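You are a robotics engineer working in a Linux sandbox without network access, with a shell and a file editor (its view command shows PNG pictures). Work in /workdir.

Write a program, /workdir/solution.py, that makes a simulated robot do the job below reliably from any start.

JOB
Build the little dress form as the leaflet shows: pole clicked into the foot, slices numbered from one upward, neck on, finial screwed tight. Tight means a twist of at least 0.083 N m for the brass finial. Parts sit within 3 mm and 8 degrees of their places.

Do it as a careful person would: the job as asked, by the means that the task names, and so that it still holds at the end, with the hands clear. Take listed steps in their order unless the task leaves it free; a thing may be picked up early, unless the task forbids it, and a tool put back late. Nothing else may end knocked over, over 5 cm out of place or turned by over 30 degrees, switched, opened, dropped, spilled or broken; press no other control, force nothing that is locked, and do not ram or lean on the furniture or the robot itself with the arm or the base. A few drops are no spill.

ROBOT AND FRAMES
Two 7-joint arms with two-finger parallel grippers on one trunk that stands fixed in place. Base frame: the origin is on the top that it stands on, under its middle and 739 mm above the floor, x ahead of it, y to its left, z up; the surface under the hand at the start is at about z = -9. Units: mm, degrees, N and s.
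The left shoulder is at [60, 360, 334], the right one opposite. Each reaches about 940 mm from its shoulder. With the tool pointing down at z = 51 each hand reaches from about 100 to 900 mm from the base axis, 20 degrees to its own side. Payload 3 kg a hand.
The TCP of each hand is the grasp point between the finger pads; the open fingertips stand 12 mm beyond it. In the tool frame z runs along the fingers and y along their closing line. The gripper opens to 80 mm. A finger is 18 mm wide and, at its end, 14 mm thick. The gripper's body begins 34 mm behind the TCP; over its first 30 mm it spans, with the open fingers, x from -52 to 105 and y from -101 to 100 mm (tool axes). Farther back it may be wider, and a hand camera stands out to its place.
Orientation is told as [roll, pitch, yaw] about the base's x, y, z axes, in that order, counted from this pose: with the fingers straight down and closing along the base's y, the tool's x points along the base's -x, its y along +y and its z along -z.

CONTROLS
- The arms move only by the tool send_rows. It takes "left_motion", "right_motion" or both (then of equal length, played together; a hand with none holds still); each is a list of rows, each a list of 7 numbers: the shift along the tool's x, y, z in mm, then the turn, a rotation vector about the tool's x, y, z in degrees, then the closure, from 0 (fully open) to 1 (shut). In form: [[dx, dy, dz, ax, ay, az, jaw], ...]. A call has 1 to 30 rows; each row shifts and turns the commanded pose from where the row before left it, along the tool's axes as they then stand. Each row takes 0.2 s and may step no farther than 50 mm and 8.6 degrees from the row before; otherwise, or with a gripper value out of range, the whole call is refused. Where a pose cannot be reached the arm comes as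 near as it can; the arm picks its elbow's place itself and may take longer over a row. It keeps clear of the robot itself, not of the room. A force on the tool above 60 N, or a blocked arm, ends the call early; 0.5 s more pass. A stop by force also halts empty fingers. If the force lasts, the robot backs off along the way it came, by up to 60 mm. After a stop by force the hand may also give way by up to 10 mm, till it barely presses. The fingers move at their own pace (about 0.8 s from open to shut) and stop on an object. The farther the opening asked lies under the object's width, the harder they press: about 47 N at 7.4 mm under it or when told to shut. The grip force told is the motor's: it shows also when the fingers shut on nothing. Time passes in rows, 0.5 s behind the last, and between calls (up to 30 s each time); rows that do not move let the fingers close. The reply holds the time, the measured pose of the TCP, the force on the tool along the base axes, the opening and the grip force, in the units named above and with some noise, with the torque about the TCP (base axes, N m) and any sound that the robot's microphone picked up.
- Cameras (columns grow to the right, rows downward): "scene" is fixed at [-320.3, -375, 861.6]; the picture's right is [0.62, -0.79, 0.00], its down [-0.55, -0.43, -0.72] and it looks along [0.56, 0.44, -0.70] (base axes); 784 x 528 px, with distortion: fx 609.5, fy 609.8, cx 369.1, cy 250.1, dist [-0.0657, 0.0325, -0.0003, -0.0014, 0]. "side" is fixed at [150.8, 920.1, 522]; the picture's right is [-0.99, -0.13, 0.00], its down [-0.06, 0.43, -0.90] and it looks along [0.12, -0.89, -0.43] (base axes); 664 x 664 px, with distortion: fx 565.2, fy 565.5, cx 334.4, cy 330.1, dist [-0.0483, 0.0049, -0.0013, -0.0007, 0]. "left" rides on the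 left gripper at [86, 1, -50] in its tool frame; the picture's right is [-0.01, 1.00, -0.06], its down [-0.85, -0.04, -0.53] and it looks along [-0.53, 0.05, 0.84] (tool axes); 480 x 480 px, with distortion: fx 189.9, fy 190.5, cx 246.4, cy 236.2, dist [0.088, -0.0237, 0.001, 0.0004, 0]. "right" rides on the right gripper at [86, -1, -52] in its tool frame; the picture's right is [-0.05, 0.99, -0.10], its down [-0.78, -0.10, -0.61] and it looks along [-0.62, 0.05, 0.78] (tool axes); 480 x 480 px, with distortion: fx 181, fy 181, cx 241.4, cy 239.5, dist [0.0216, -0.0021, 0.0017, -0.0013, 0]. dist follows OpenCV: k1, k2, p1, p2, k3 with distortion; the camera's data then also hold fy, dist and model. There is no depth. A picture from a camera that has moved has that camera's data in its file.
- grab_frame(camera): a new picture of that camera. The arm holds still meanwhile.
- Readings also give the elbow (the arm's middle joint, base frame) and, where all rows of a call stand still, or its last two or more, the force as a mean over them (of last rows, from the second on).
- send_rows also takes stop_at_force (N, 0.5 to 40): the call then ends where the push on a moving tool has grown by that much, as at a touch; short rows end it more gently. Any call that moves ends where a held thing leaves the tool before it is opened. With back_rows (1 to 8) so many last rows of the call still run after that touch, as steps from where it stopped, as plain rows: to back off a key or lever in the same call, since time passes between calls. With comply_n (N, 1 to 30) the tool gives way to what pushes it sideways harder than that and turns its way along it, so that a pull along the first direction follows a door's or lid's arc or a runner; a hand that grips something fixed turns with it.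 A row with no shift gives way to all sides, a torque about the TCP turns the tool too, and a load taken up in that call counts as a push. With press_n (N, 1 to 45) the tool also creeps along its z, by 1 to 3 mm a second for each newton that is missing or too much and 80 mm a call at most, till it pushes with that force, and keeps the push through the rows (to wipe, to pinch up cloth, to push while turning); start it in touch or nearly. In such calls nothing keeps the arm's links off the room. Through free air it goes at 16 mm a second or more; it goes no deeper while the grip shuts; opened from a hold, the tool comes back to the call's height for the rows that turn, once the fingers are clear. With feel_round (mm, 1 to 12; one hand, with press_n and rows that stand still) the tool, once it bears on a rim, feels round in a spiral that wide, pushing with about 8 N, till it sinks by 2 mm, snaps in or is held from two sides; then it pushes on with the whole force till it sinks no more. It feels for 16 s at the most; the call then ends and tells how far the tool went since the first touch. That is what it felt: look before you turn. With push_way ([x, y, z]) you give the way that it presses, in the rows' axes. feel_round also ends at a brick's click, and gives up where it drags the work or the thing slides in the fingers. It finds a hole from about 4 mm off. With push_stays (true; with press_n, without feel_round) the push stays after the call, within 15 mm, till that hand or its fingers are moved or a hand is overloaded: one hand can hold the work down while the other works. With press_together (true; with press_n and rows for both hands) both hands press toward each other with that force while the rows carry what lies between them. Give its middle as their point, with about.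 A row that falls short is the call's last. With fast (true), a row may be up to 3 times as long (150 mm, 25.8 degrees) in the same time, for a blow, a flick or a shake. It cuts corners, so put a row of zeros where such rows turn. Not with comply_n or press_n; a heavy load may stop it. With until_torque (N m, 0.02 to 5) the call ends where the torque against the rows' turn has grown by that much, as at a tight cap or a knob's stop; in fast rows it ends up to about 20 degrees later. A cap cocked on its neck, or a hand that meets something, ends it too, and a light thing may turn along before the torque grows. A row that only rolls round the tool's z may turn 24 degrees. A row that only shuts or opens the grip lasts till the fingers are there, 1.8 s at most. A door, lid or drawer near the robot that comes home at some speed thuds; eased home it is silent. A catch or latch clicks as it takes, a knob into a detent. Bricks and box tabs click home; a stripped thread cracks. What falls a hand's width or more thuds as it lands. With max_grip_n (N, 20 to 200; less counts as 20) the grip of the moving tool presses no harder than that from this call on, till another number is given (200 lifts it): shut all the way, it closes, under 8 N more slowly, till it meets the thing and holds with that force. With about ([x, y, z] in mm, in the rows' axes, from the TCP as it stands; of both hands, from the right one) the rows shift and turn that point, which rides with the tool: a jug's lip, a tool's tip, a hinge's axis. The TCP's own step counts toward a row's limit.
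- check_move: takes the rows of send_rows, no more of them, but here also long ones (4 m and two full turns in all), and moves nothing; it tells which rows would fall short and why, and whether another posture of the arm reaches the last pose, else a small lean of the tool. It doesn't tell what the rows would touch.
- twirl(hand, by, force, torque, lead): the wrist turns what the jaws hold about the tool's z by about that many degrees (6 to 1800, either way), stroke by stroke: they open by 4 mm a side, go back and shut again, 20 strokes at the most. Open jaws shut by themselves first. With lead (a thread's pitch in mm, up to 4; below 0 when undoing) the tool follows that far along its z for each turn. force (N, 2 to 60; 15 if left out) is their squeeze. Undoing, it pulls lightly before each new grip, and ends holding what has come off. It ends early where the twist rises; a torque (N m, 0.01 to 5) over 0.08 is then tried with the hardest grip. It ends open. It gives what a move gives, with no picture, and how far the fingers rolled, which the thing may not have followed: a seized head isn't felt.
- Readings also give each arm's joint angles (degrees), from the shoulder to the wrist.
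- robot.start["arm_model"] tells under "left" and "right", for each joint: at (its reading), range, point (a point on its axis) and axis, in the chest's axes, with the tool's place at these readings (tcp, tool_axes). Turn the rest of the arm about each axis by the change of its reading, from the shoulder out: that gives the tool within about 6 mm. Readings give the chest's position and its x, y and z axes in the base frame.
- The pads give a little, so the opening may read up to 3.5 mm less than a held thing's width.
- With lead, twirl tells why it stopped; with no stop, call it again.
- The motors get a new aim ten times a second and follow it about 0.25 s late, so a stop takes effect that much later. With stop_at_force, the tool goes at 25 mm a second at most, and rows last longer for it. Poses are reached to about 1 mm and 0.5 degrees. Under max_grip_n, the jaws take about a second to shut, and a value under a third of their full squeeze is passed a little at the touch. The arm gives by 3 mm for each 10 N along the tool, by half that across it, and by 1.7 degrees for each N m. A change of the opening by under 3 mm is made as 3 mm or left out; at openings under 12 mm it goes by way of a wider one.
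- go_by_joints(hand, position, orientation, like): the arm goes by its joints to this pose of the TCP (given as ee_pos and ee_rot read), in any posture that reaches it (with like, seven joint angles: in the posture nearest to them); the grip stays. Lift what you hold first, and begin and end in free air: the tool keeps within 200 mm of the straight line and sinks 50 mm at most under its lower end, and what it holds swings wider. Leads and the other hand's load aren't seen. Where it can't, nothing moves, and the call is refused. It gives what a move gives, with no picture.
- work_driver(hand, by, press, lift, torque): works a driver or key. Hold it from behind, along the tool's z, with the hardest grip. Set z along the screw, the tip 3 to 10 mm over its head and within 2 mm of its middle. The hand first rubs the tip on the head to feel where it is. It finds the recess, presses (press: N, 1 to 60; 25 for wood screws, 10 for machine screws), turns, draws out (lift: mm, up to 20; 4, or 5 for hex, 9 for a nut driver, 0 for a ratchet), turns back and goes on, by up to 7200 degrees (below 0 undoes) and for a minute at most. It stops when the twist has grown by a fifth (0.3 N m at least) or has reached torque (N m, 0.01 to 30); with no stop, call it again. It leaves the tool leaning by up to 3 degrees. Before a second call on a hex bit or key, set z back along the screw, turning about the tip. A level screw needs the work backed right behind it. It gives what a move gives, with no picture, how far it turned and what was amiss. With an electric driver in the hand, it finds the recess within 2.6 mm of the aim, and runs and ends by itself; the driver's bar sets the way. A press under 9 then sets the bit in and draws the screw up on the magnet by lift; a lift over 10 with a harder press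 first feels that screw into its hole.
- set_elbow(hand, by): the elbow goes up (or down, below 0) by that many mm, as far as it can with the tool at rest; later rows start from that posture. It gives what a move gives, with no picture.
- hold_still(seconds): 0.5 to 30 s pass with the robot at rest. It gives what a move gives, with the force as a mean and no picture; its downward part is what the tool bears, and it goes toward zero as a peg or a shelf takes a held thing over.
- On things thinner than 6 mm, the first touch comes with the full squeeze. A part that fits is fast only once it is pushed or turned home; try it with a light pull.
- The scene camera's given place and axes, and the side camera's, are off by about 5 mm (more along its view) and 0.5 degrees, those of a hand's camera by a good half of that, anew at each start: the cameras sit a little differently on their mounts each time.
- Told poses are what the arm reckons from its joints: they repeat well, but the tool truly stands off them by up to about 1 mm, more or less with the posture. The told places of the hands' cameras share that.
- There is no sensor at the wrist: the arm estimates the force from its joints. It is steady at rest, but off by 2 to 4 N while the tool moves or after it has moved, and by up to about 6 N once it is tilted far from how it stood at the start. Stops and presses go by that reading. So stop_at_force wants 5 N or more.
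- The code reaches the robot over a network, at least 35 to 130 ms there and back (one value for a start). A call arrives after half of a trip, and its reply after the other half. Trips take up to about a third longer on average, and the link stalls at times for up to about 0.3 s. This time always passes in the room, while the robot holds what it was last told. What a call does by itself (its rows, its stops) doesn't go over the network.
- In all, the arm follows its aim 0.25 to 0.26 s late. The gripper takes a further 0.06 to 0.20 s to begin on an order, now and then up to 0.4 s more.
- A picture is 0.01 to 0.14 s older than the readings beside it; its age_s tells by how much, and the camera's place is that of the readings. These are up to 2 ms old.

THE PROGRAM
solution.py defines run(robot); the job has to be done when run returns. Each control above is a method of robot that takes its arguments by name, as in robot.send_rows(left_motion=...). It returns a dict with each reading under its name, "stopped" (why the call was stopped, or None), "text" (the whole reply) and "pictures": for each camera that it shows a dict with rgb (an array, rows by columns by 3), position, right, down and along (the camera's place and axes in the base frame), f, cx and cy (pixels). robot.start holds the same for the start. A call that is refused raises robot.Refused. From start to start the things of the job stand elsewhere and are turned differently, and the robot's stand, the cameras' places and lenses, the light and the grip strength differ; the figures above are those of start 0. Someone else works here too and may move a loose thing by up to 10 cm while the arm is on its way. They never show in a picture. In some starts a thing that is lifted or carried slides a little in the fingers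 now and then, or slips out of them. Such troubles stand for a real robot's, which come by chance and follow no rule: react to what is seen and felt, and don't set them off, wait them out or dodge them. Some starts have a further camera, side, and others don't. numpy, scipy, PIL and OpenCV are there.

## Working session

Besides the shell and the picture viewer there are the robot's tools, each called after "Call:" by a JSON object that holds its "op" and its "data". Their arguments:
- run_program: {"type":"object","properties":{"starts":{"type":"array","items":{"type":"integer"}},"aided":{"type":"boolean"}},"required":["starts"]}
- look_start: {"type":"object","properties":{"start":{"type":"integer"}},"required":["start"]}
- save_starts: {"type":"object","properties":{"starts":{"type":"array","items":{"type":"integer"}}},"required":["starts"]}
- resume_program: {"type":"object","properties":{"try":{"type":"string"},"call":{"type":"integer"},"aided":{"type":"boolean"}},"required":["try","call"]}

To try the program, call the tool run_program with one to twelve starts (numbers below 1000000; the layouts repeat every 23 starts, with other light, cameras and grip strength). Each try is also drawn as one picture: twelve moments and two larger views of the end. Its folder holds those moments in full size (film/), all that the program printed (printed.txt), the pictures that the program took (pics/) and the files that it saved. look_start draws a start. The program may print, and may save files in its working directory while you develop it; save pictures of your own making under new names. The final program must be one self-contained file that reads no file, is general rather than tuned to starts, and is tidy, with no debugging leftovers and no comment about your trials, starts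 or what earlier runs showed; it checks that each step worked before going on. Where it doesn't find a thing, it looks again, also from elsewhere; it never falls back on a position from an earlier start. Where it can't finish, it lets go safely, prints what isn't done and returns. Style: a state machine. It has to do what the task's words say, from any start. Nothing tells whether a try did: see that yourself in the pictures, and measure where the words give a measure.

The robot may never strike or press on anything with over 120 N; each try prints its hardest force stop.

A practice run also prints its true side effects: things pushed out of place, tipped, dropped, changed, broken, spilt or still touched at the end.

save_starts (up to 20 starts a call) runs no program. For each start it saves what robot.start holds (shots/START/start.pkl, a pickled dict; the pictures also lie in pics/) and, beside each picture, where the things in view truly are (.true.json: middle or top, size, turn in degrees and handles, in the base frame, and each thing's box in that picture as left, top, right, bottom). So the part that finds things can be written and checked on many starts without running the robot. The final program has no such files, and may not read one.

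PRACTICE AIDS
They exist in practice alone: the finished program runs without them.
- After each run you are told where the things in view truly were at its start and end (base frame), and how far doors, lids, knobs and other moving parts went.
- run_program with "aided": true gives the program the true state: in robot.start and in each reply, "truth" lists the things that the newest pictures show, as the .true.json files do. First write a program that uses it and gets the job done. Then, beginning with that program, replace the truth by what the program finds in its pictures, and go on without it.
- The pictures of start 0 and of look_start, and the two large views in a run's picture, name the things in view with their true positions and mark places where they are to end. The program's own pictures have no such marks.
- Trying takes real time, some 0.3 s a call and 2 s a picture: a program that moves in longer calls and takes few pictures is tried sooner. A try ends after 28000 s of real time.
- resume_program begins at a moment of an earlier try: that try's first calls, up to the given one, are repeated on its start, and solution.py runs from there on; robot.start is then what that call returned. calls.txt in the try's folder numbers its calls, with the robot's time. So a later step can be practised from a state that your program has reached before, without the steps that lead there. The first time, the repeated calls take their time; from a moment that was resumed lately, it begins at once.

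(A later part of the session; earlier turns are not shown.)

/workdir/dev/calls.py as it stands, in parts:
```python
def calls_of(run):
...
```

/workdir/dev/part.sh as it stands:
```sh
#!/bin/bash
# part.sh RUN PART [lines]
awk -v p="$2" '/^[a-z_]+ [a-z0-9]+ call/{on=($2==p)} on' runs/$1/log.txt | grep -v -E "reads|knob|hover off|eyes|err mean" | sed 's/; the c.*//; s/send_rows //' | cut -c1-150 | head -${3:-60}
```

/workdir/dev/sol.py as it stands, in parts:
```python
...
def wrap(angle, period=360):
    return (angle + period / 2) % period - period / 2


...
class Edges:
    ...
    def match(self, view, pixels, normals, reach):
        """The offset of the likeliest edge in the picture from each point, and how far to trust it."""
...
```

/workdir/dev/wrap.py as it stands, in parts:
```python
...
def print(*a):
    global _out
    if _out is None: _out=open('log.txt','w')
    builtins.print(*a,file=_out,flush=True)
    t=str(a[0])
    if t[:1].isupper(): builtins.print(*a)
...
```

Call:
{"op": "run_program", "data": {"starts": [4,7,8,9,10,11]}}

```text
start 4: the program ran to its end; ended at 777 s after 458 calls; force stops 0; side effects: none; picture: runs/032_start4/film.png
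truly, at the start (base frame, mm): iron foot middle [334.0, 4.0, 29.0], turned -179.0 degrees; number one slice middle [432.0, -175.0, 9.0], turned -126.0 degrees; number two slice middle [226.0, 159.0, 8.0], turned -115.0 degrees; number three slice middle [453.0, -27.0, 9.0], turned 0.0 degrees; number four slice middle [370.0, 208.0, 9.0], turned -149.0 degrees; number five slice middle [472.0, 140.0, 9.0], turned 155.0 degrees; number six slice middle [244.0, -215.0, 9.0], turned 46.0 degrees; number seven slice middle [261.0, -89.0, 9.0], turned 80.0 degrees; number eight slice middle [415.0, -340.0, 9.0], turned 48.0 degrees; wooden neck middle [290.0, 296.0, 10.0], turned 41.0 degrees; flat pole middle [445.0, -113.0, 89.0], turned 85.0 degrees; brass finial middle [247.0, 325.0, 14.0], turned -128.0 degrees; leaflet middle [638.0, -47.0, 129.0], turned -94.0 degrees; blue work board middle [364.0, -4.0, 11.0], turned -95.0 degrees; orange t-shirt middle [374.0, 519.0, 27.0], its own corners (two of the hem, then the upper outer ends) [[384.0, 483.0, 3.0], [390.0, 510.0, -2.0], [463.0, 569.0, -3.0], [270.0, 499.0, -2.0]], the middle of its top edge [359.0, 563.0, -2.0], 21% lying open
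truly, at the end (base frame, mm): iron foot middle [335.0, 4.0, 29.0], turned 179.0 degrees; number one slice middle [334.0, 4.0, 63.0], turned 179.0 degrees; number two slice middle [335.0, 4.0, 78.0], turned 177.0 degrees; number three slice middle [335.0, 4.0, 93.0], turned -1.0 degrees; number four slice middle [334.0, 4.0, 108.0], turned 179.0 degrees; number five slice middle [334.0, 4.0, 123.0], turned 178.0 degrees; number six slice middle [335.0, 4.0, 137.0], turned -1.0 degrees; number seven slice middle [335.0, 4.0, 152.0], turned -4.0 degrees; number eight slice middle [335.0, 4.0, 167.0], turned 179.0 degrees; wooden neck middle [335.0, 4.0, 183.0], turned -3.0 degrees; flat pole middle [335.0, 4.0, 119.0], turned 178.0 degrees; brass finial middle [335.0, 4.0, 207.0], turned 91.0 degrees
FETCH: the fingers missed slice 1
LINE_UP: the right arm was stopped on its way
LOWER: slice 4 did not go onto the form
INSPECT: the neck is not to be seen in its place
FETCH: the finial did not come up
The dress form is built.

start 7: the program ran to its end; ended at 581 s after 372 calls; force stops 0; side effects: none; picture: runs/032_start7/film.png
truly, at the start (base frame, mm): iron foot middle [307.0, 40.0, 26.0], turned -170.0 degrees; number one slice middle [277.0, 342.0, 5.0], turned 60.0 degrees; number two slice middle [208.0, 218.0, 4.0], turned -52.0 degrees; number three slice middle [179.0, -4.0, 3.0], turned 53.0 degrees; number four slice middle [460.0, 181.0, 5.0], turned -128.0 degrees; number five slice middle [345.0, 194.0, 5.0], turned 109.0 degrees; number six slice middle [286.0, -239.0, 5.0], turned 53.0 degrees; number seven slice middle [430.0, 83.0, 5.0], turned 13.0 degrees; number eight slice middle [462.0, -284.0, 5.0], turned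 -9.0 degrees; wooden neck middle [349.0, 286.0, 6.0], turned 134.0 degrees; flat pole middle [428.0, -97.0, 90.0], turned 84.0 degrees; brass finial middle [492.0, 289.0, 12.0], turned 50.0 degrees; leaflet middle [609.0, -12.0, 124.0], turned -97.0 degrees; blue work board middle [346.0, 22.0, 7.0], turned -96.0 degrees
truly, at the end (base frame, mm): iron foot middle [308.0, 40.0, 26.0], turned -170.0 degrees; number one slice middle [307.0, 40.0, 63.0], turned 10.0 degrees; number two slice middle [307.0, 40.0, 79.0], turned -170.0 degrees; number three slice middle [307.0, 40.0, 95.0], turned 10.0 degrees; number four slice middle [308.0, 40.0, 110.0], turned -170.0 degrees; number five slice middle [308.0, 40.0, 126.0], turned -166.0 degrees; number six slice middle [307.0, 40.0, 142.0], turned 13.0 degrees; number seven slice middle [308.0, 40.0, 158.0], turned 9.0 degrees; number eight slice middle [308.0, 40.0, 174.0], turned 10.0 degrees; wooden neck middle [307.0, 40.0, 191.0], turned -170.0 degrees; flat pole middle [308.0, 40.0, 122.0], turned 11.0 degrees; brass finial middle [308.0, 40.0, 217.0], turned -113.0 degrees
FETCH: the pole did not come up
FETCH: the pole is not where it was
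The dress form is built.

start 8: the program ran to its end; ended at 690 s after 419 calls; force stops 0; side effects: none; picture: runs/032_start8/film.png
truly, at the start (base frame, mm): iron foot middle [319.0, -173.0, 30.0], turned 97.0 degrees; number one slice middle [301.0, -433.0, 11.0], turned -165.0 degrees; number two slice middle [269.0, -29.0, 11.0], turned -153.0 degrees; number three slice middle [138.0, -161.0, 5.0], turned 48.0 degrees; number four slice middle [502.0, 149.0, 9.0], turned -53.0 degrees; number five slice middle [437.0, -164.0, 11.0], turned 178.0 degrees; number six slice middle [341.0, -289.0, 11.0], turned -96.0 degrees; number seven slice middle [412.0, 4.0, 11.0], turned -170.0 degrees; number eight slice middle [457.0, -404.0, 11.0], turned 176.0 degrees; wooden neck middle [424.0, 162.0, 12.0], turned 83.0 degrees; flat pole middle [426.0, -254.0, 90.0], turned -92.0 degrees; brass finial middle [207.0, 158.0, 15.0], turned -2.0 degrees; leaflet middle [594.0, -145.0, 130.0], turned -93.0 degrees; blue work board middle [340.0, -150.0, 12.0], turned -92.0 degrees
truly, at the end (base frame, mm): iron foot middle [319.0, -173.0, 30.0], turned 96.0 degrees; number one slice middle [319.0, -173.0, 64.0], turned -84.0 degrees; number two slice middle [319.0, -173.0, 79.0], turned -84.0 degrees; number three slice middle [319.0, -173.0, 94.0], turned 95.0 degrees; number four slice middle [319.0, -172.0, 109.0], turned -81.0 degrees; number five slice middle [319.0, -173.0, 123.0], turned -84.0 degrees; number six slice middle [319.0, -173.0, 138.0], turned -83.0 degrees; number seven slice middle [319.0, -172.0, 153.0], turned -87.0 degrees; number eight slice middle [319.0, -172.0, 168.0], turned 96.0 degrees; wooden neck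 middle [319.0, -173.0, 183.0], turned 96.0 degrees; flat pole middle [319.0, -173.0, 119.0], turned -84.0 degrees; brass finial middle [319.0, -173.0, 207.0], turned -134.0 degrees; leaflet middle [594.0, -145.0, 130.0], turned -93.0 degrees; orange t-shirt middle [324.0, 372.0, 28.0], its own corners (two of the hem, then the upper outer ends) [[336.0, 338.0, 4.0], [340.0, 365.0, -1.0], [410.0, 427.0, -1.0], [221.0, 347.0, -1.0]], the middle of its top edge [307.0, 416.0, 0.0], 21% lying open
INSPECT: the neck is not to be seen in its place
The dress form is built.

start 9: the program ran to its end; ended at 702 s after 418 calls; force stops 0; side effects: none; picture: runs/032_start9/film.png
truly, at the start (base frame, mm): iron foot middle [382.0, -170.0, 26.0], turned -92.0 degrees; number one slice middle [446.0, 27.0, 6.0], turned 91.0 degrees; number two slice middle [265.0, -166.0, 6.0], turned 117.0 degrees; number three slice middle [229.0, 67.0, 6.0], turned 104.0 degrees; number four slice middle [383.0, 218.0, 1.0], turned -24.0 degrees; number five slice middle [381.0, -287.0, 6.0], turned -14.0 degrees; number six slice middle [369.0, -36.0, 6.0], turned -115.0 degrees; number seven slice middle [406.0, -413.0, 6.0], turned -3.0 degrees; number eight slice middle [559.0, -432.0, 5.0], turned 19.0 degrees; wooden neck middle [453.0, 104.0, 7.0], turned 129.0 degrees; flat pole middle [476.0, -249.0, 86.0], turned -86.0 degrees; brass finial middle [281.0, 173.0, 11.0], turned -40.0 degrees; leaflet middle [636.0, -98.0, 126.0], turned -84.0 degrees; blue work board middle [375.0, -156.0, 8.0], turned -84.0 degrees; orange t-shirt middle [289.0, 371.0, 24.0], its own corners (two of the hem, then the upper outer ends) [[306.0, 339.0, 0.0], [306.0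, 366.0, -6.0], [367.0, 438.0, -6.0], [191.0, 333.0, -6.0]], the middle of its top edge [266.0, 413.0, -5.0], 21% lying open
truly, at the end (base frame, mm): iron foot middle [383.0, -169.0, 26.0], turned -93.0 degrees; number one slice middle [383.0, -169.0, 61.0], turned 87.0 degrees; number two slice middle [383.0, -169.0, 76.0], turned 86.0 degrees; number three slice middle [383.0, -169.0, 91.0], turned 87.0 degrees; number four slice middle [383.0, -169.0, 105.0], turned -93.0 degrees; number five slice middle [383.0, -170.0, 120.0], turned 85.0 degrees; number six slice middle [383.0, -169.0, 135.0], turned 85.0 degrees; number seven slice middle [383.0, -169.0, 151.0], turned -91.0 degrees; number eight slice middle [383.0, -170.0, 166.0], turned -93.0 degrees; wooden neck middle [383.0, -169.0, 182.0], turned -95.0 degrees; flat pole middle [383.0, -169.0, 116.0], turned -94.0 degrees; brass finial middle [383.0, -169.0, 206.0], turned -156.0 degrees
LINE_UP: the right arm was stopped on its way
SET_DOWN: the right arm was stopped on its way
The dress form is built.

start 10: the program ran to its end; ended at 583 s after 366 calls; force stops 0; side effects: none; picture: runs/032_start10/film.png
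truly, at the start (base frame, mm): iron foot middle [330.0, -15.0, 27.0], turned -97.0 degrees; number one slice middle [223.0, -326.0, 6.0], turned 18.0 degrees; number two slice middle [200.0, 169.0, 5.0], turned 18.0 degrees; number three slice middle [356.0, -258.0, 7.0], turned -83.0 degrees; number four slice middle [357.0, 349.0, 4.0], turned -52.0 degrees; number five slice middle [430.0, 9.0, 7.0], turned 129.0 degrees; number six slice middle [176.0, -116.0, 7.0], turned -28.0 degrees; number seven slice middle [312.0, 131.0, 7.0], turned 65.0 degrees; number eight slice middle [304.0, -121.0, 7.0], turned -67.0 degrees; wooden neck middle [471.0, 291.0, 8.0], turned -26.0 degrees; flat pole middle [390.0, -119.0, 87.0], turned -105.0 degrees; brass finial middle [245.0, 277.0, 13.0], turned -9.0 degrees; leaflet middle [587.0, -56.0, 126.0], turned -99.0 degrees
truly, at the end (base frame, mm): iron foot middle [332.0, -13.0, 27.0], turned -108.0 degrees; number one slice middle [332.0, -13.0, 61.0], turned 72.0 degrees; number two slice middle [332.0, -13.0, 76.0], turned -108.0 degrees; number three slice middle [332.0, -13.0, 92.0], turned 74.0 degrees; number four slice middle [331.0, -13.0, 107.0], turned -108.0 degrees; number five slice middle [331.0, -13.0, 122.0], turned 70.0 degrees; number six slice middle [332.0, -14.0, 137.0], turned -108.0 degrees; number seven slice middle [332.0, -14.0, 152.0], turned 72.0 degrees; number eight slice middle [331.0, -13.0, 167.0], turned 72.0 degrees; wooden neck middle [331.0, -13.0, 183.0], turned -108.0 degrees; flat pole middle [332.0, -13.0, 118.0], turned -108.0 degrees; brass finial middle [332.0, -13.0, 207.0], turned -31.0 degrees
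The dress form is built.

start 11: the program ran to its end; ended at 663 s after 409 calls; force stops 0; side effects: none; picture: runs/032_start11/film.png
truly, at the start (base frame, mm): iron foot middle [343.0, -45.0, 27.0], turned -171.0 degrees; number one slice middle [334.0, 76.0, 6.0], turned 137.0 degrees; number two slice middle [204.0, 91.0, 6.0], turned -121.0 degrees; number three slice middle [196.0, -92.0, 4.0], turned -113.0 degrees; number four slice middle [396.0, 290.0, 6.0], turned -101.0 degrees; number five slice middle [450.0, -6.0, 6.0], turned -115.0 degrees; number six slice middle [383.0, -226.0, 6.0], turned 121.0 degrees; number seven slice middle [523.0, -337.0, 6.0], turned -112.0 degrees; number eight slice middle [276.0, -320.0, 6.0], turned 44.0 degrees; wooden neck middle [454.0, 175.0, 7.0], turned 111.0 degrees; flat pole middle [462.0, -162.0, 91.0], turned 95.0 degrees; brass finial middle [412.0, 183.0, 13.0], turned 108.0 degrees; leaflet middle [622.0, -43.0, 125.0], turned -84.0 degrees; blue work board middle [358.0, -62.0, 8.0], turned -85.0 degrees
truly, at the end (base frame, mm): iron foot middle [344.0, -45.0, 27.0], turned -175.0 degrees; number one slice middle [343.0, -44.0, 64.0], turned -176.0 degrees; number two slice middle [344.0, -44.0, 80.0], turned -175.0 degrees; number three slice middle [343.0, -45.0, 96.0], turned 7.0 degrees; number four slice middle [343.0, -45.0, 112.0], turned -176.0 degrees; number five slice middle [343.0, -45.0, 127.0], turned -176.0 degrees; number six slice middle [344.0, -45.0, 143.0], turned -175.0 degrees; number seven slice middle [344.0, -44.0, 159.0], turned 5.0 degrees; number eight slice middle [344.0, -44.0, 175.0], turned 4.0 degrees; wooden neck middle [344.0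, -45.0, 192.0], turned -175.0 degrees; flat pole middle [344.0, -45.0, 123.0], turned -175.0 degrees; brass finial middle [344.0, -45.0, 218.0], turned 35.0 degrees
INSPECT: the pole is not to be seen in its place
The dress form is built.
```

```bash
cd /workdir && cat > dev/brief.py <<'E'
import sys,re,glob
for d in sorted(glob.glob(f'/workdir/runs/{sys.argv[1]}_start*'),key=lambda d:int(d.split('start')[1])):
    L=open(d+'/log.txt').read().split('\n'); part=None; low={}; m={}; tw=[]; ev=[]
    for l in L:
        g=re.match(r'([a-z_]+) (\w+) call (\d+)',l)
        if g: st,part=g[1],g[2]; ev+=[f'{st}:{part}'] if st in('survey','set_down') and g[3]!='0' else []
        if 'lowered' in l: low[part]=low.get(part,0)+1
        if l.startswith('   mounted'): m.setdefault(part,[]).append((l.split()[2],l.replace(']','').split()[-1]))
        if l.startswith('   twist'): tw.append(l.split()[1])
        if 'left the tool' in l: ev.append(f'LOST {part} in {st}')
        if 'refused' in l: ev.append('refused')
        if 'Traceback' in l: ev.append('CRASH')
    print(d.split('/')[-1],'pecks',{k:v for k,v in low.items() if v>1},'weak',{k:v for k,v in m.items() if any(float(a)<.65 or abs(float(b))>2 for a,b in v)},'\n    twist',' '.join(tw),'\n   ',ev)
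E
python3 dev/brief.py 030; python3 dev/brief.py 032; dev/part.sh 032_start7 pole 30
```

```text
030_start2 pecks {'5': 2} weak {'neck': [('0.65', '2.22')]} 
    twist 0.00 -0.02 0.00 -0.01 -0.02 0.00 0.01 -0.05 -0.02 0.01 0.24 0.02 0.26 0.38 
    ['refused']
030_start4 pecks {} weak {'1': [('0.93', '2.35')]} 
    twist  
    ['survey:8', 'LOST 8 in fetch', 'LOST 8 in fetch', 'LOST 8 in fetch', 'LOST 8 in fetch', 'LOST 8 in fetch', 'LOST 8 in fetch', 'LOST 8 in fetch', 'LOST 8 in fetch']
030_start5 pecks {'2': 3} weak {} 
    twist -0.01 -0.01 -0.02 0.06 0.08 -0.01 -0.05 0.04 -0.01 -0.02 0.03 0.03 0.06 0.40 0.55 
    ['LOST 4 in line_up', 'survey:4']
030_start19 pecks {'8': 8} weak {'finial': [('0.6', '-0.74')]} 
    twist -0.03 0.02 -0.08 -0.05 -0.06 0.05 -0.03 0.01 -0.21 0.25 0.38 
    ['survey:4']
032_start4 pecks {'3': 2, '4': 2} weak {'neck': [('0.46', '2.86'), ('0.91', '-0.5')]} 
    twist 0.00 0.02 -0.01 0.00 0.01 -0.02 -0.01 0.24 0.17 
    ['survey:1', 'LOST 2 in line_up', 'survey:2', 'set_down:neck', 'survey:neck', 'LOST finial in fetch', 'set_down:finial']
032_start7 pecks {'neck': 5} weak {} 
    twist 0.00 -0.11 0.00 -0.21 0.05 0.00 0.06 -0.12 0.40 0.40 
    ['LOST pole in fetch', 'survey:pole']
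032_start8 pecks {'pole': 2, '4': 2} weak {'8': [('0.6', '0.15')], 'neck': [('0.42', '-0.19'), ('0.74', '-0.45')], 'finial': [('0.61', '-0.05')]} 
    twist -0.07 0.02 -0.01 -0.02 -0.01 0.03 -0.01 -0.13 -0.13 -0.02 0.00 0.01 -0.11 0.02 0.28 0.00 0.24 0.37 
    ['set_down:8', 'survey:neck']
032_start9 pecks {'neck': 2} weak {'2': [('0.61', '0.59')], '4': [('0.86', '-2.07')], '8': [('0.62', '0.22')], 'neck': [('0.62', '1.18')], 'finial': [('0.6', '-0.63')]} 
    twist -0.01 -0.06 -0.06 -0.09 0.08 -0.07 0.03 -0.21 0.13 0.00 0.24 0.12 
    ['LOST 8 in line_up', 'survey:8', 'set_down:8', 'LOST 8 in set_down', 'survey:8', 'set_down:8']
032_start10 pecks {'4': 2, '8': 2, 'neck': 5} weak {'finial': [('0.63', '-2.22')]} 
    twist 0.01 -0.01 0.04 0.01 -0.02 0.00 0.01 -0.05 -0.02 0.18 0.37 
    ['set_down:8']
032_start11 pecks {} weak {'pole': [('0.82', '3.13'), ('0.81', '0.64')]} 
    twist 0.06 0.00 -0.02 0.20 -0.03 0.00 0.02 0.01 0.05 -0.02 0.02 -0.15 0.05 -0.13 0.06 0.59 0.54 
    ['survey:pole', 'set_down:8']
survey pole call 0 pic 0 t 0.0
fetch pole call 27 pic 10 t 43.2
   recognise pole 0.88
   ! 35 ['stopped in row 2 (right hand): the held thing left the tool
   held right [   0.25   -0.25 -150.92] [-0.2 -0.1  0.1] w 0.0 tool [428.  -97.3 214.5] [ 0.1  0.2 83.1]
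FETCH: the pole did not come up
recover pole call 35 pic 11 t 67.1
   recognise pole 0.56
fetch pole call 39 pic 12 t 71.8
   recognise pole 0.36
FETCH: the pole is not where it was
recover pole call 43 pic 13 t 78.3
   recognise pole 0.34
survey pole call 47 pic 14 t 82.5
fetch pole call 70 pic 24 t 119.8
   recognise pole 0.48
   load 1 0.5 [  -0.34   -0.06 -147.1 ]
   load 2 0.75 [   0.7    -0.5  -149.73]
   held left [   0.7    -0.5  -149.73] [  0.1   4.7 178.9] w 12.0 tool [428.2 -96.3 214. ] [  0.    1.7 -95. ]
line_up pole call 80 pic 26 t 148.0
   load 1 0.73 [   4.39   -0.36 -149.31]
   load 2 0.75 [   6.08   -0.38 -149.16]
   held left [   6.08   -0.38 -149.16] [  0.1   6.5 179.3] w 12.0 tool [297.3  38.9 216.6] [   0.3    6.3 -168.9]
lower pole call 83 pic 27 t 152.9
   ! 85 ['heard: snap', 'stopped in row 10 (left hand): the force on the tool changed by as much as was asked; the ']
   lowered 20.3 [0. 0.] off [-0.25  0.02]
click pole call 85 pic 27 t 156.5
inspect pole call 86 pic 27 t 157.3
   mounted pole 0.67 [-0.05 -0.3  -0.7 ]
```

View /workdir/runs/032_start7/film.png

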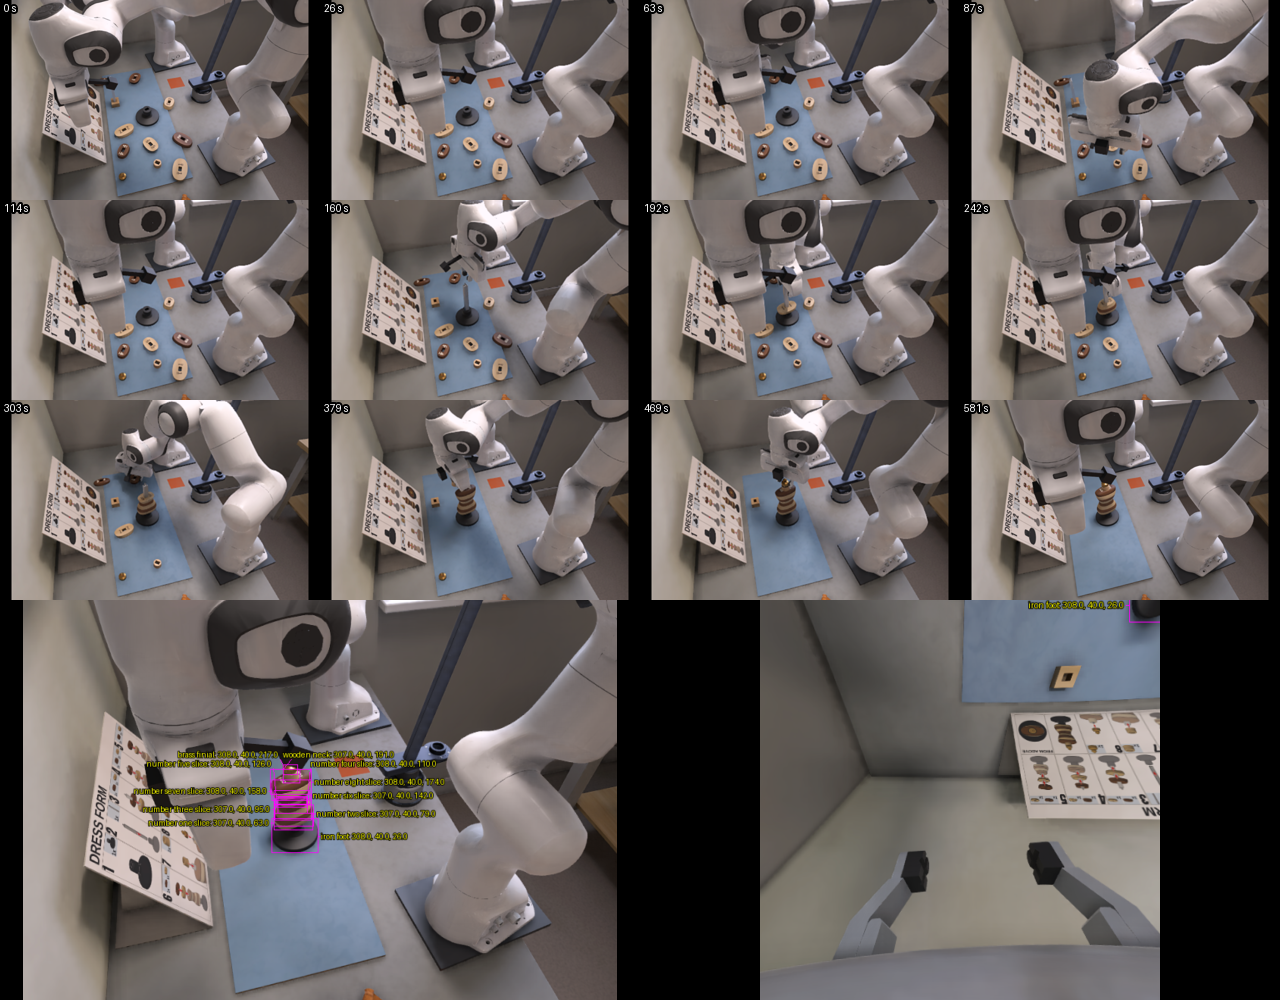

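```bash
cd /workdir && cat dev/calls.py; cat > dev/twists.py <<'E'
for run in sys.argv[2:]:
    C=calls_of(run); out=[]
    for i in range(1,len(C)-1):
        if C[i][3][0]=='tighten' and C[i-1][3][1] is not C[i][3][1]:
            s=C[i][3][1]['arm']; g=lambda k,n:np.array(C[k][2][s+'_'+n])
            rows=C[i-1][1].get(s+'_motion'); st=re.search(r'row (\d+)',C[i-1][2]['text']) if C[i-1][2]['stopped'] else None
            out.append(f"   stroke {rows[0][5]*len(rows):4.0f} stop {st and int(st[1])*8} g {g(i,'finger_force'):.0f} Tz pre {g(i-2,'wrist_torque')[2]:5.2f} end {g(i-1,'wrist_torque')[2]:5.2f} +10 {g(i,'wrist_torque')[2]:5.2f} open {g(i+1,'wrist_torque')[2]:5.2f} => {g(i,'wrist_torque')[2]-g(i+1,'wrist_torque')[2]:5.2f} dyaw {wrap(g(i,'ee_rot')[2]-g(i+1,'ee_rot')[2]):4.1f} dq7 {(g(i+1,'joint angles')-g(i,'joint angles'))[6]:4.1f} dF {(g(i,'wrist_force')-g(i+1,'wrist_force')).round(1)} dp {(g(i,'ee_pos')-g(i+1,'ee_pos')).round(1)}")
    print(run); print('\n'.join(out[-int(sys.argv[1]):]))
E
sed -i '1i import re' dev/twists.py; ./py 5 030_start2 032_start4 032_start8 032_start9 032_start10 < dev/twists.py; ./py 14 032_start11 < dev/twists.py
```

```text
def calls_of(run):
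    f=open(f'/workdir/runs/{run}/log.pkl','rb'); out=[None]; st=('?',dict(arm='right',count=0))
    while True:
        try: name,kw,r=pickle.load(f)
        except Exception: break
        if name=='start': out[0]=(name,kw,r,None); continue
        if name=='state': st=(kw,r); continue
        out.append((name,kw,r,st))
    return out
def show_calls(run,a,b):
    C=calls_of(run)
    for i in range(a,min(b+1,len(C))):
        name,kw,r,st=C[i]; s=st[1]['arm'] if 'hand' not in kw else kw['hand']
        for k in kw:
            if k.endswith('_motion'): s=k[:-7]
        if isinstance(r,str): print(i,name,'REFUSED',r[:80]); continue
        if name=='grab_frame': print(i,st[0],'pic',kw); continue
        m=kw.get(s+'_motion'); o={k:v for k,v in kw.items() if not k.endswith('_motion') and k not in('like','position','orientation','hand')}
        print(i,st[0],name[:6],s[0],(len(m),np.sum(m,0)[:6].round(1).tolist(),round(m[-1][6],2)) if m else '',o or '',r[s+'_ee_pos'],r[s+'_ee_rot'],'F',r[s+'_wrist_force'],'Tz',r[s+'_wrist_torque'][2],'w',r[s+'_width'],(r['stopped'] or '')[:30],r.get('heard',''),'t',r['clock'])
030_start2
   stroke   24 stop None g 26 Tz pre -0.02 end  0.09 +10  0.06 open  0.05 =>  0.01 dyaw  0.0 dq7  0.1 dF [-0.3  0.7  3. ] dp [-0.1  0.1  1. ]
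   stroke   16 stop 16 g 28 Tz pre  0.07 end  0.11 +10  0.29 open  0.05 =>  0.24 dyaw  0.6 dq7  0.6 dF [ 0.  -0.1  0.5] dp [0. 0. 0.]
   stroke   -0 stop None g 36 Tz pre -0.06 end -0.08 +10  0.17 open  0.15 =>  0.02 dyaw  0.0 dq7  0.1 dF [ 1.2 -2.   4.1] dp [0. 0. 0.]
   stroke  240 stop 24 g 28 Tz pre  0.08 end  0.10 +10  0.27 open  0.01 =>  0.26 dyaw  0.6 dq7  0.5 dF [0.1 0.  0. ] dp [0. 0. 0.]
   stroke   -0 stop None g 36 Tz pre  0.17 end  0.15 +10  0.45 open  0.07 =>  0.38 dyaw  0.5 dq7  0.5 dF [-0.1  1.8  1.5] dp [0.2 0.3 1.3]
032_start4
   stroke   16 stop None g 25 Tz pre -0.15 end -0.33 +10 -0.16 open -0.17 =>  0.01 dyaw  0.0 dq7  0.1 dF [-1.6  2.5  3.4] dp [-0.1  0.1  1. ]
   stroke   24 stop None g 26 Tz pre -0.21 end -0.11 +10 -0.09 open -0.07 => -0.02 dyaw  0.0 dq7  0.1 dF [ 0.9 -1.   3.7] dp [-0.2  0.4  1.2]
   stroke   16 stop None g 26 Tz pre -0.19 end -0.12 +10 -0.13 open -0.12 => -0.01 dyaw  0.0 dq7  0.0 dF [ 1.2 -1.1  2.9] dp [-0.1  0.5  1. ]
   stroke  240 stop 200 g 32 Tz pre -0.04 end -0.14 +10  0.09 open -0.15 =>  0.24 dyaw  0.6 dq7  0.5 dF [ 0.3 -0.2  0.1] dp [0. 0. 0.]
   stroke    0 stop None g 60 Tz pre -0.19 end -0.19 +10  0.03 open -0.14 =>  0.17 dyaw  0.1 dq7  0.0 dF [ 1.7 -0.9  4.4] dp [-0.1  0.1  0. ]
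032_start8
   stroke  224 stop None g 26 Tz pre  0.12 end -0.08 +10 -0.04 open -0.06 =>  0.02 dyaw  0.0 dq7 -0.2 dF [ 0.4 -1.1  2.8] dp [ 0.5 -0.1  1.1]
   stroke  240 stop 40 g 30 Tz pre  0.04 end  0.06 +10  0.22 open -0.06 =>  0.28 dyaw  0.4 dq7  0.4 dF [0.  0.1 0.1] dp [0.  0.  0.1]
   stroke    0 stop None g 67 Tz pre  0.04 end  0.00 +10  0.16 open  0.16 =>  0.00 dyaw  0.0 dq7  0.0 dF [0.7 1.  4.9] dp [-0.1 -0.1  0. ]
   stroke  240 stop 16 g 29 Tz pre  0.05 end -0.03 +10  0.25 open  0.01 =>  0.24 dyaw  0.5 dq7  0.4 dF [0.2 0.  0.4] dp [0.  0.1 0. ]
   stroke    0 stop None g 67 Tz pre  0.06 end  0.05 +10  0.30 open -0.07 =>  0.37 dyaw  0.0 dq7  0.0 dF [-1.5  1.6  5.5] dp [-0.2  0.1  0.3]
032_start9
   stroke    8 stop None g 31 Tz pre  0.01 end -0.06 +10 -0.11 open  0.10 => -0.21 dyaw  0.0 dq7  0.0 dF [ 1.  -1.6  1.7] dp [0.3 0.4 1.2]
   stroke    8 stop None g 26 Tz pre -0.13 end  0.08 +10  0.01 open -0.12 =>  0.13 dyaw  0.0 dq7  0.0 dF [ 0.  -0.2  2.7] dp [0.1 0.4 1.6]
   stroke   -0 stop None g 66 Tz pre  0.02 end  0.07 +10  0.00 open  0.00 =>  0.00 dyaw  0.0 dq7  0.0 dF [-1.6 -1.4  5.6] dp [0.1 0.1 0.1]
   stroke  240 stop 104 g 32 Tz pre -0.07 end  0.02 +10  0.18 open -0.06 =>  0.24 dyaw  0.5 dq7  0.5 dF [ 0.3  0.3 -0.1] dp [0.  0.  0.1]
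   stroke   -0 stop None g 66 Tz pre  0.12 end  0.13 +10  0.09 open -0.03 =>  0.12 dyaw -0.1 dq7  0.0 dF [0.  0.2 4.7] dp [0. 0. 0.]
032_start10
   stroke  240 stop 48 g 27 Tz pre  0.00 end  0.08 +10  0.10 open  0.09 =>  0.01 dyaw  0.0 dq7  0.0 dF [-0.5  0.3  0.2] dp [0. 0. 0.]
   stroke   24 stop None g 26 Tz pre  0.20 end  0.13 +10  0.05 open  0.10 => -0.05 dyaw  0.0 dq7 -0.5 dF [ 0.5 -0.4  2. ] dp [0.5 0.2 1.4]
   stroke   16 stop None g 27 Tz pre  0.11 end  0.24 +10  0.02 open  0.04 => -0.02 dyaw  0.0 dq7  0.0 dF [1.8 0.8 2. ] dp [-0.1  0.2  1.3]
   stroke  240 stop 240 g 27 Tz pre  0.21 end  0.19 +10  0.24 open  0.06 =>  0.18 dyaw  0.5 dq7  0.5 dF [ 1.2  2.5 -0.1] dp [0.2 0.1 0. ]
   stroke   -0 stop None g 55 Tz pre  0.18 end  0.18 +10  0.55 open  0.18 =>  0.37 dyaw  0.0 dq7  0.0 dF [-0.2  2.3  4.1] dp [-0.1 -0.1  0.1]
032_start11
   stroke   16 stop None g 26 Tz pre  0.02 end  0.14 +10  0.10 open -0.10 =>  0.20 dyaw  0.0 dq7  0.1 dF [-0.6 -1.   2.8] dp [ 0.1 -0.1  0.8]
   stroke    0 stop None g 54 Tz pre  0.21 end  0.22 +10  0.16 open  0.19 => -0.03 dyaw  0.0 dq7  0.0 dF [-0.5 -1.7  4.6] dp [0.1 0.1 0. ]
   stroke  240 stop 64 g 27 Tz pre  0.03 end  0.17 +10 -0.01 open -0.01 =>  0.00 dyaw  0.0 dq7  0.0 dF [0.2 0.  0.3] dp [-0.1  0.   0.1]
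   stroke  240 stop 24 g 26 Tz pre -0.01 end  0.29 +10  0.14 open  0.12 =>  0.02 dyaw  0.0 dq7  0.0 dF [0.  0.  0.3] dp [0.  0.  0.1]
   stroke   16 stop 16 g 26 Tz pre -0.05 end -0.03 +10  0.12 open  0.11 =>  0.01 dyaw  0.0 dq7  0.0 dF [-0.3  0.4  0.2] dp [0. 0. 0.]
   stroke  240 stop 24 g 26 Tz pre  0.06 end  0.19 +10  0.14 open  0.09 =>  0.05 dyaw  0.0 dq7  0.0 dF [-0.2 -0.1  0.2] dp [0. 0. 0.]
   stroke  240 stop 72 g 26 Tz pre  0.01 end  0.13 +10  0.20 open  0.22 => -0.02 dyaw  0.0 dq7  0.0 dF [ 0.  -0.1  0.1] dp [0. 0. 0.]
   stroke   16 stop 16 g 32 Tz pre -0.07 end  0.03 +10  0.04 open  0.02 =>  0.02 dyaw  0.0 dq7  0.0 dF [-0.3  0.5  0.1] dp [0.  0.  0.1]
   stroke   16 stop None g 26 Tz pre  0.15 end  0.13 +10 -0.07 open  0.08 => -0.15 dyaw  0.0 dq7  0.0 dF [-0.1  0.1  3.6] dp [ 0.2 -0.1  1. ]
   stroke    8 stop None g 26 Tz pre  0.12 end  0.17 +10 -0.01 open -0.06 =>  0.05 dyaw  0.0 dq7 -0.1 dF [ 1.1 -1.8  4.6] dp [-0.1  0.1  0. ]
   stroke   16 stop None g 26 Tz pre  0.08 end  0.04 +10  0.12 open  0.25 => -0.13 dyaw  0.0 dq7  0.1 dF [ 2.5 -0.7  1.6] dp [ 1.2 -0.4  1. ]
   stroke  240 stop 64 g 26 Tz pre  0.02 end  0.24 +10  0.11 open  0.05 =>  0.06 dyaw  0.0 dq7  0.0 dF [ 0.3 -0.1  0. ] dp [0. 0. 0.]
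   stroke  240 stop 16 g 27 Tz pre  0.01 end  0.29 +10  0.68 open  0.09 =>  0.59 dyaw  1.1 dq7  1.0 dF [ 0.3 -0.6  0.3] dp [0. 0. 0.]
   stroke    0 stop None g 54 Tz pre  0.19 end  0.20 +10  0.71 open  0.17 =>  0.54 dyaw -0.1 dq7 -0.1 dF [-0.5 -0.1  4.9] dp [0.  0.  0.1]
```

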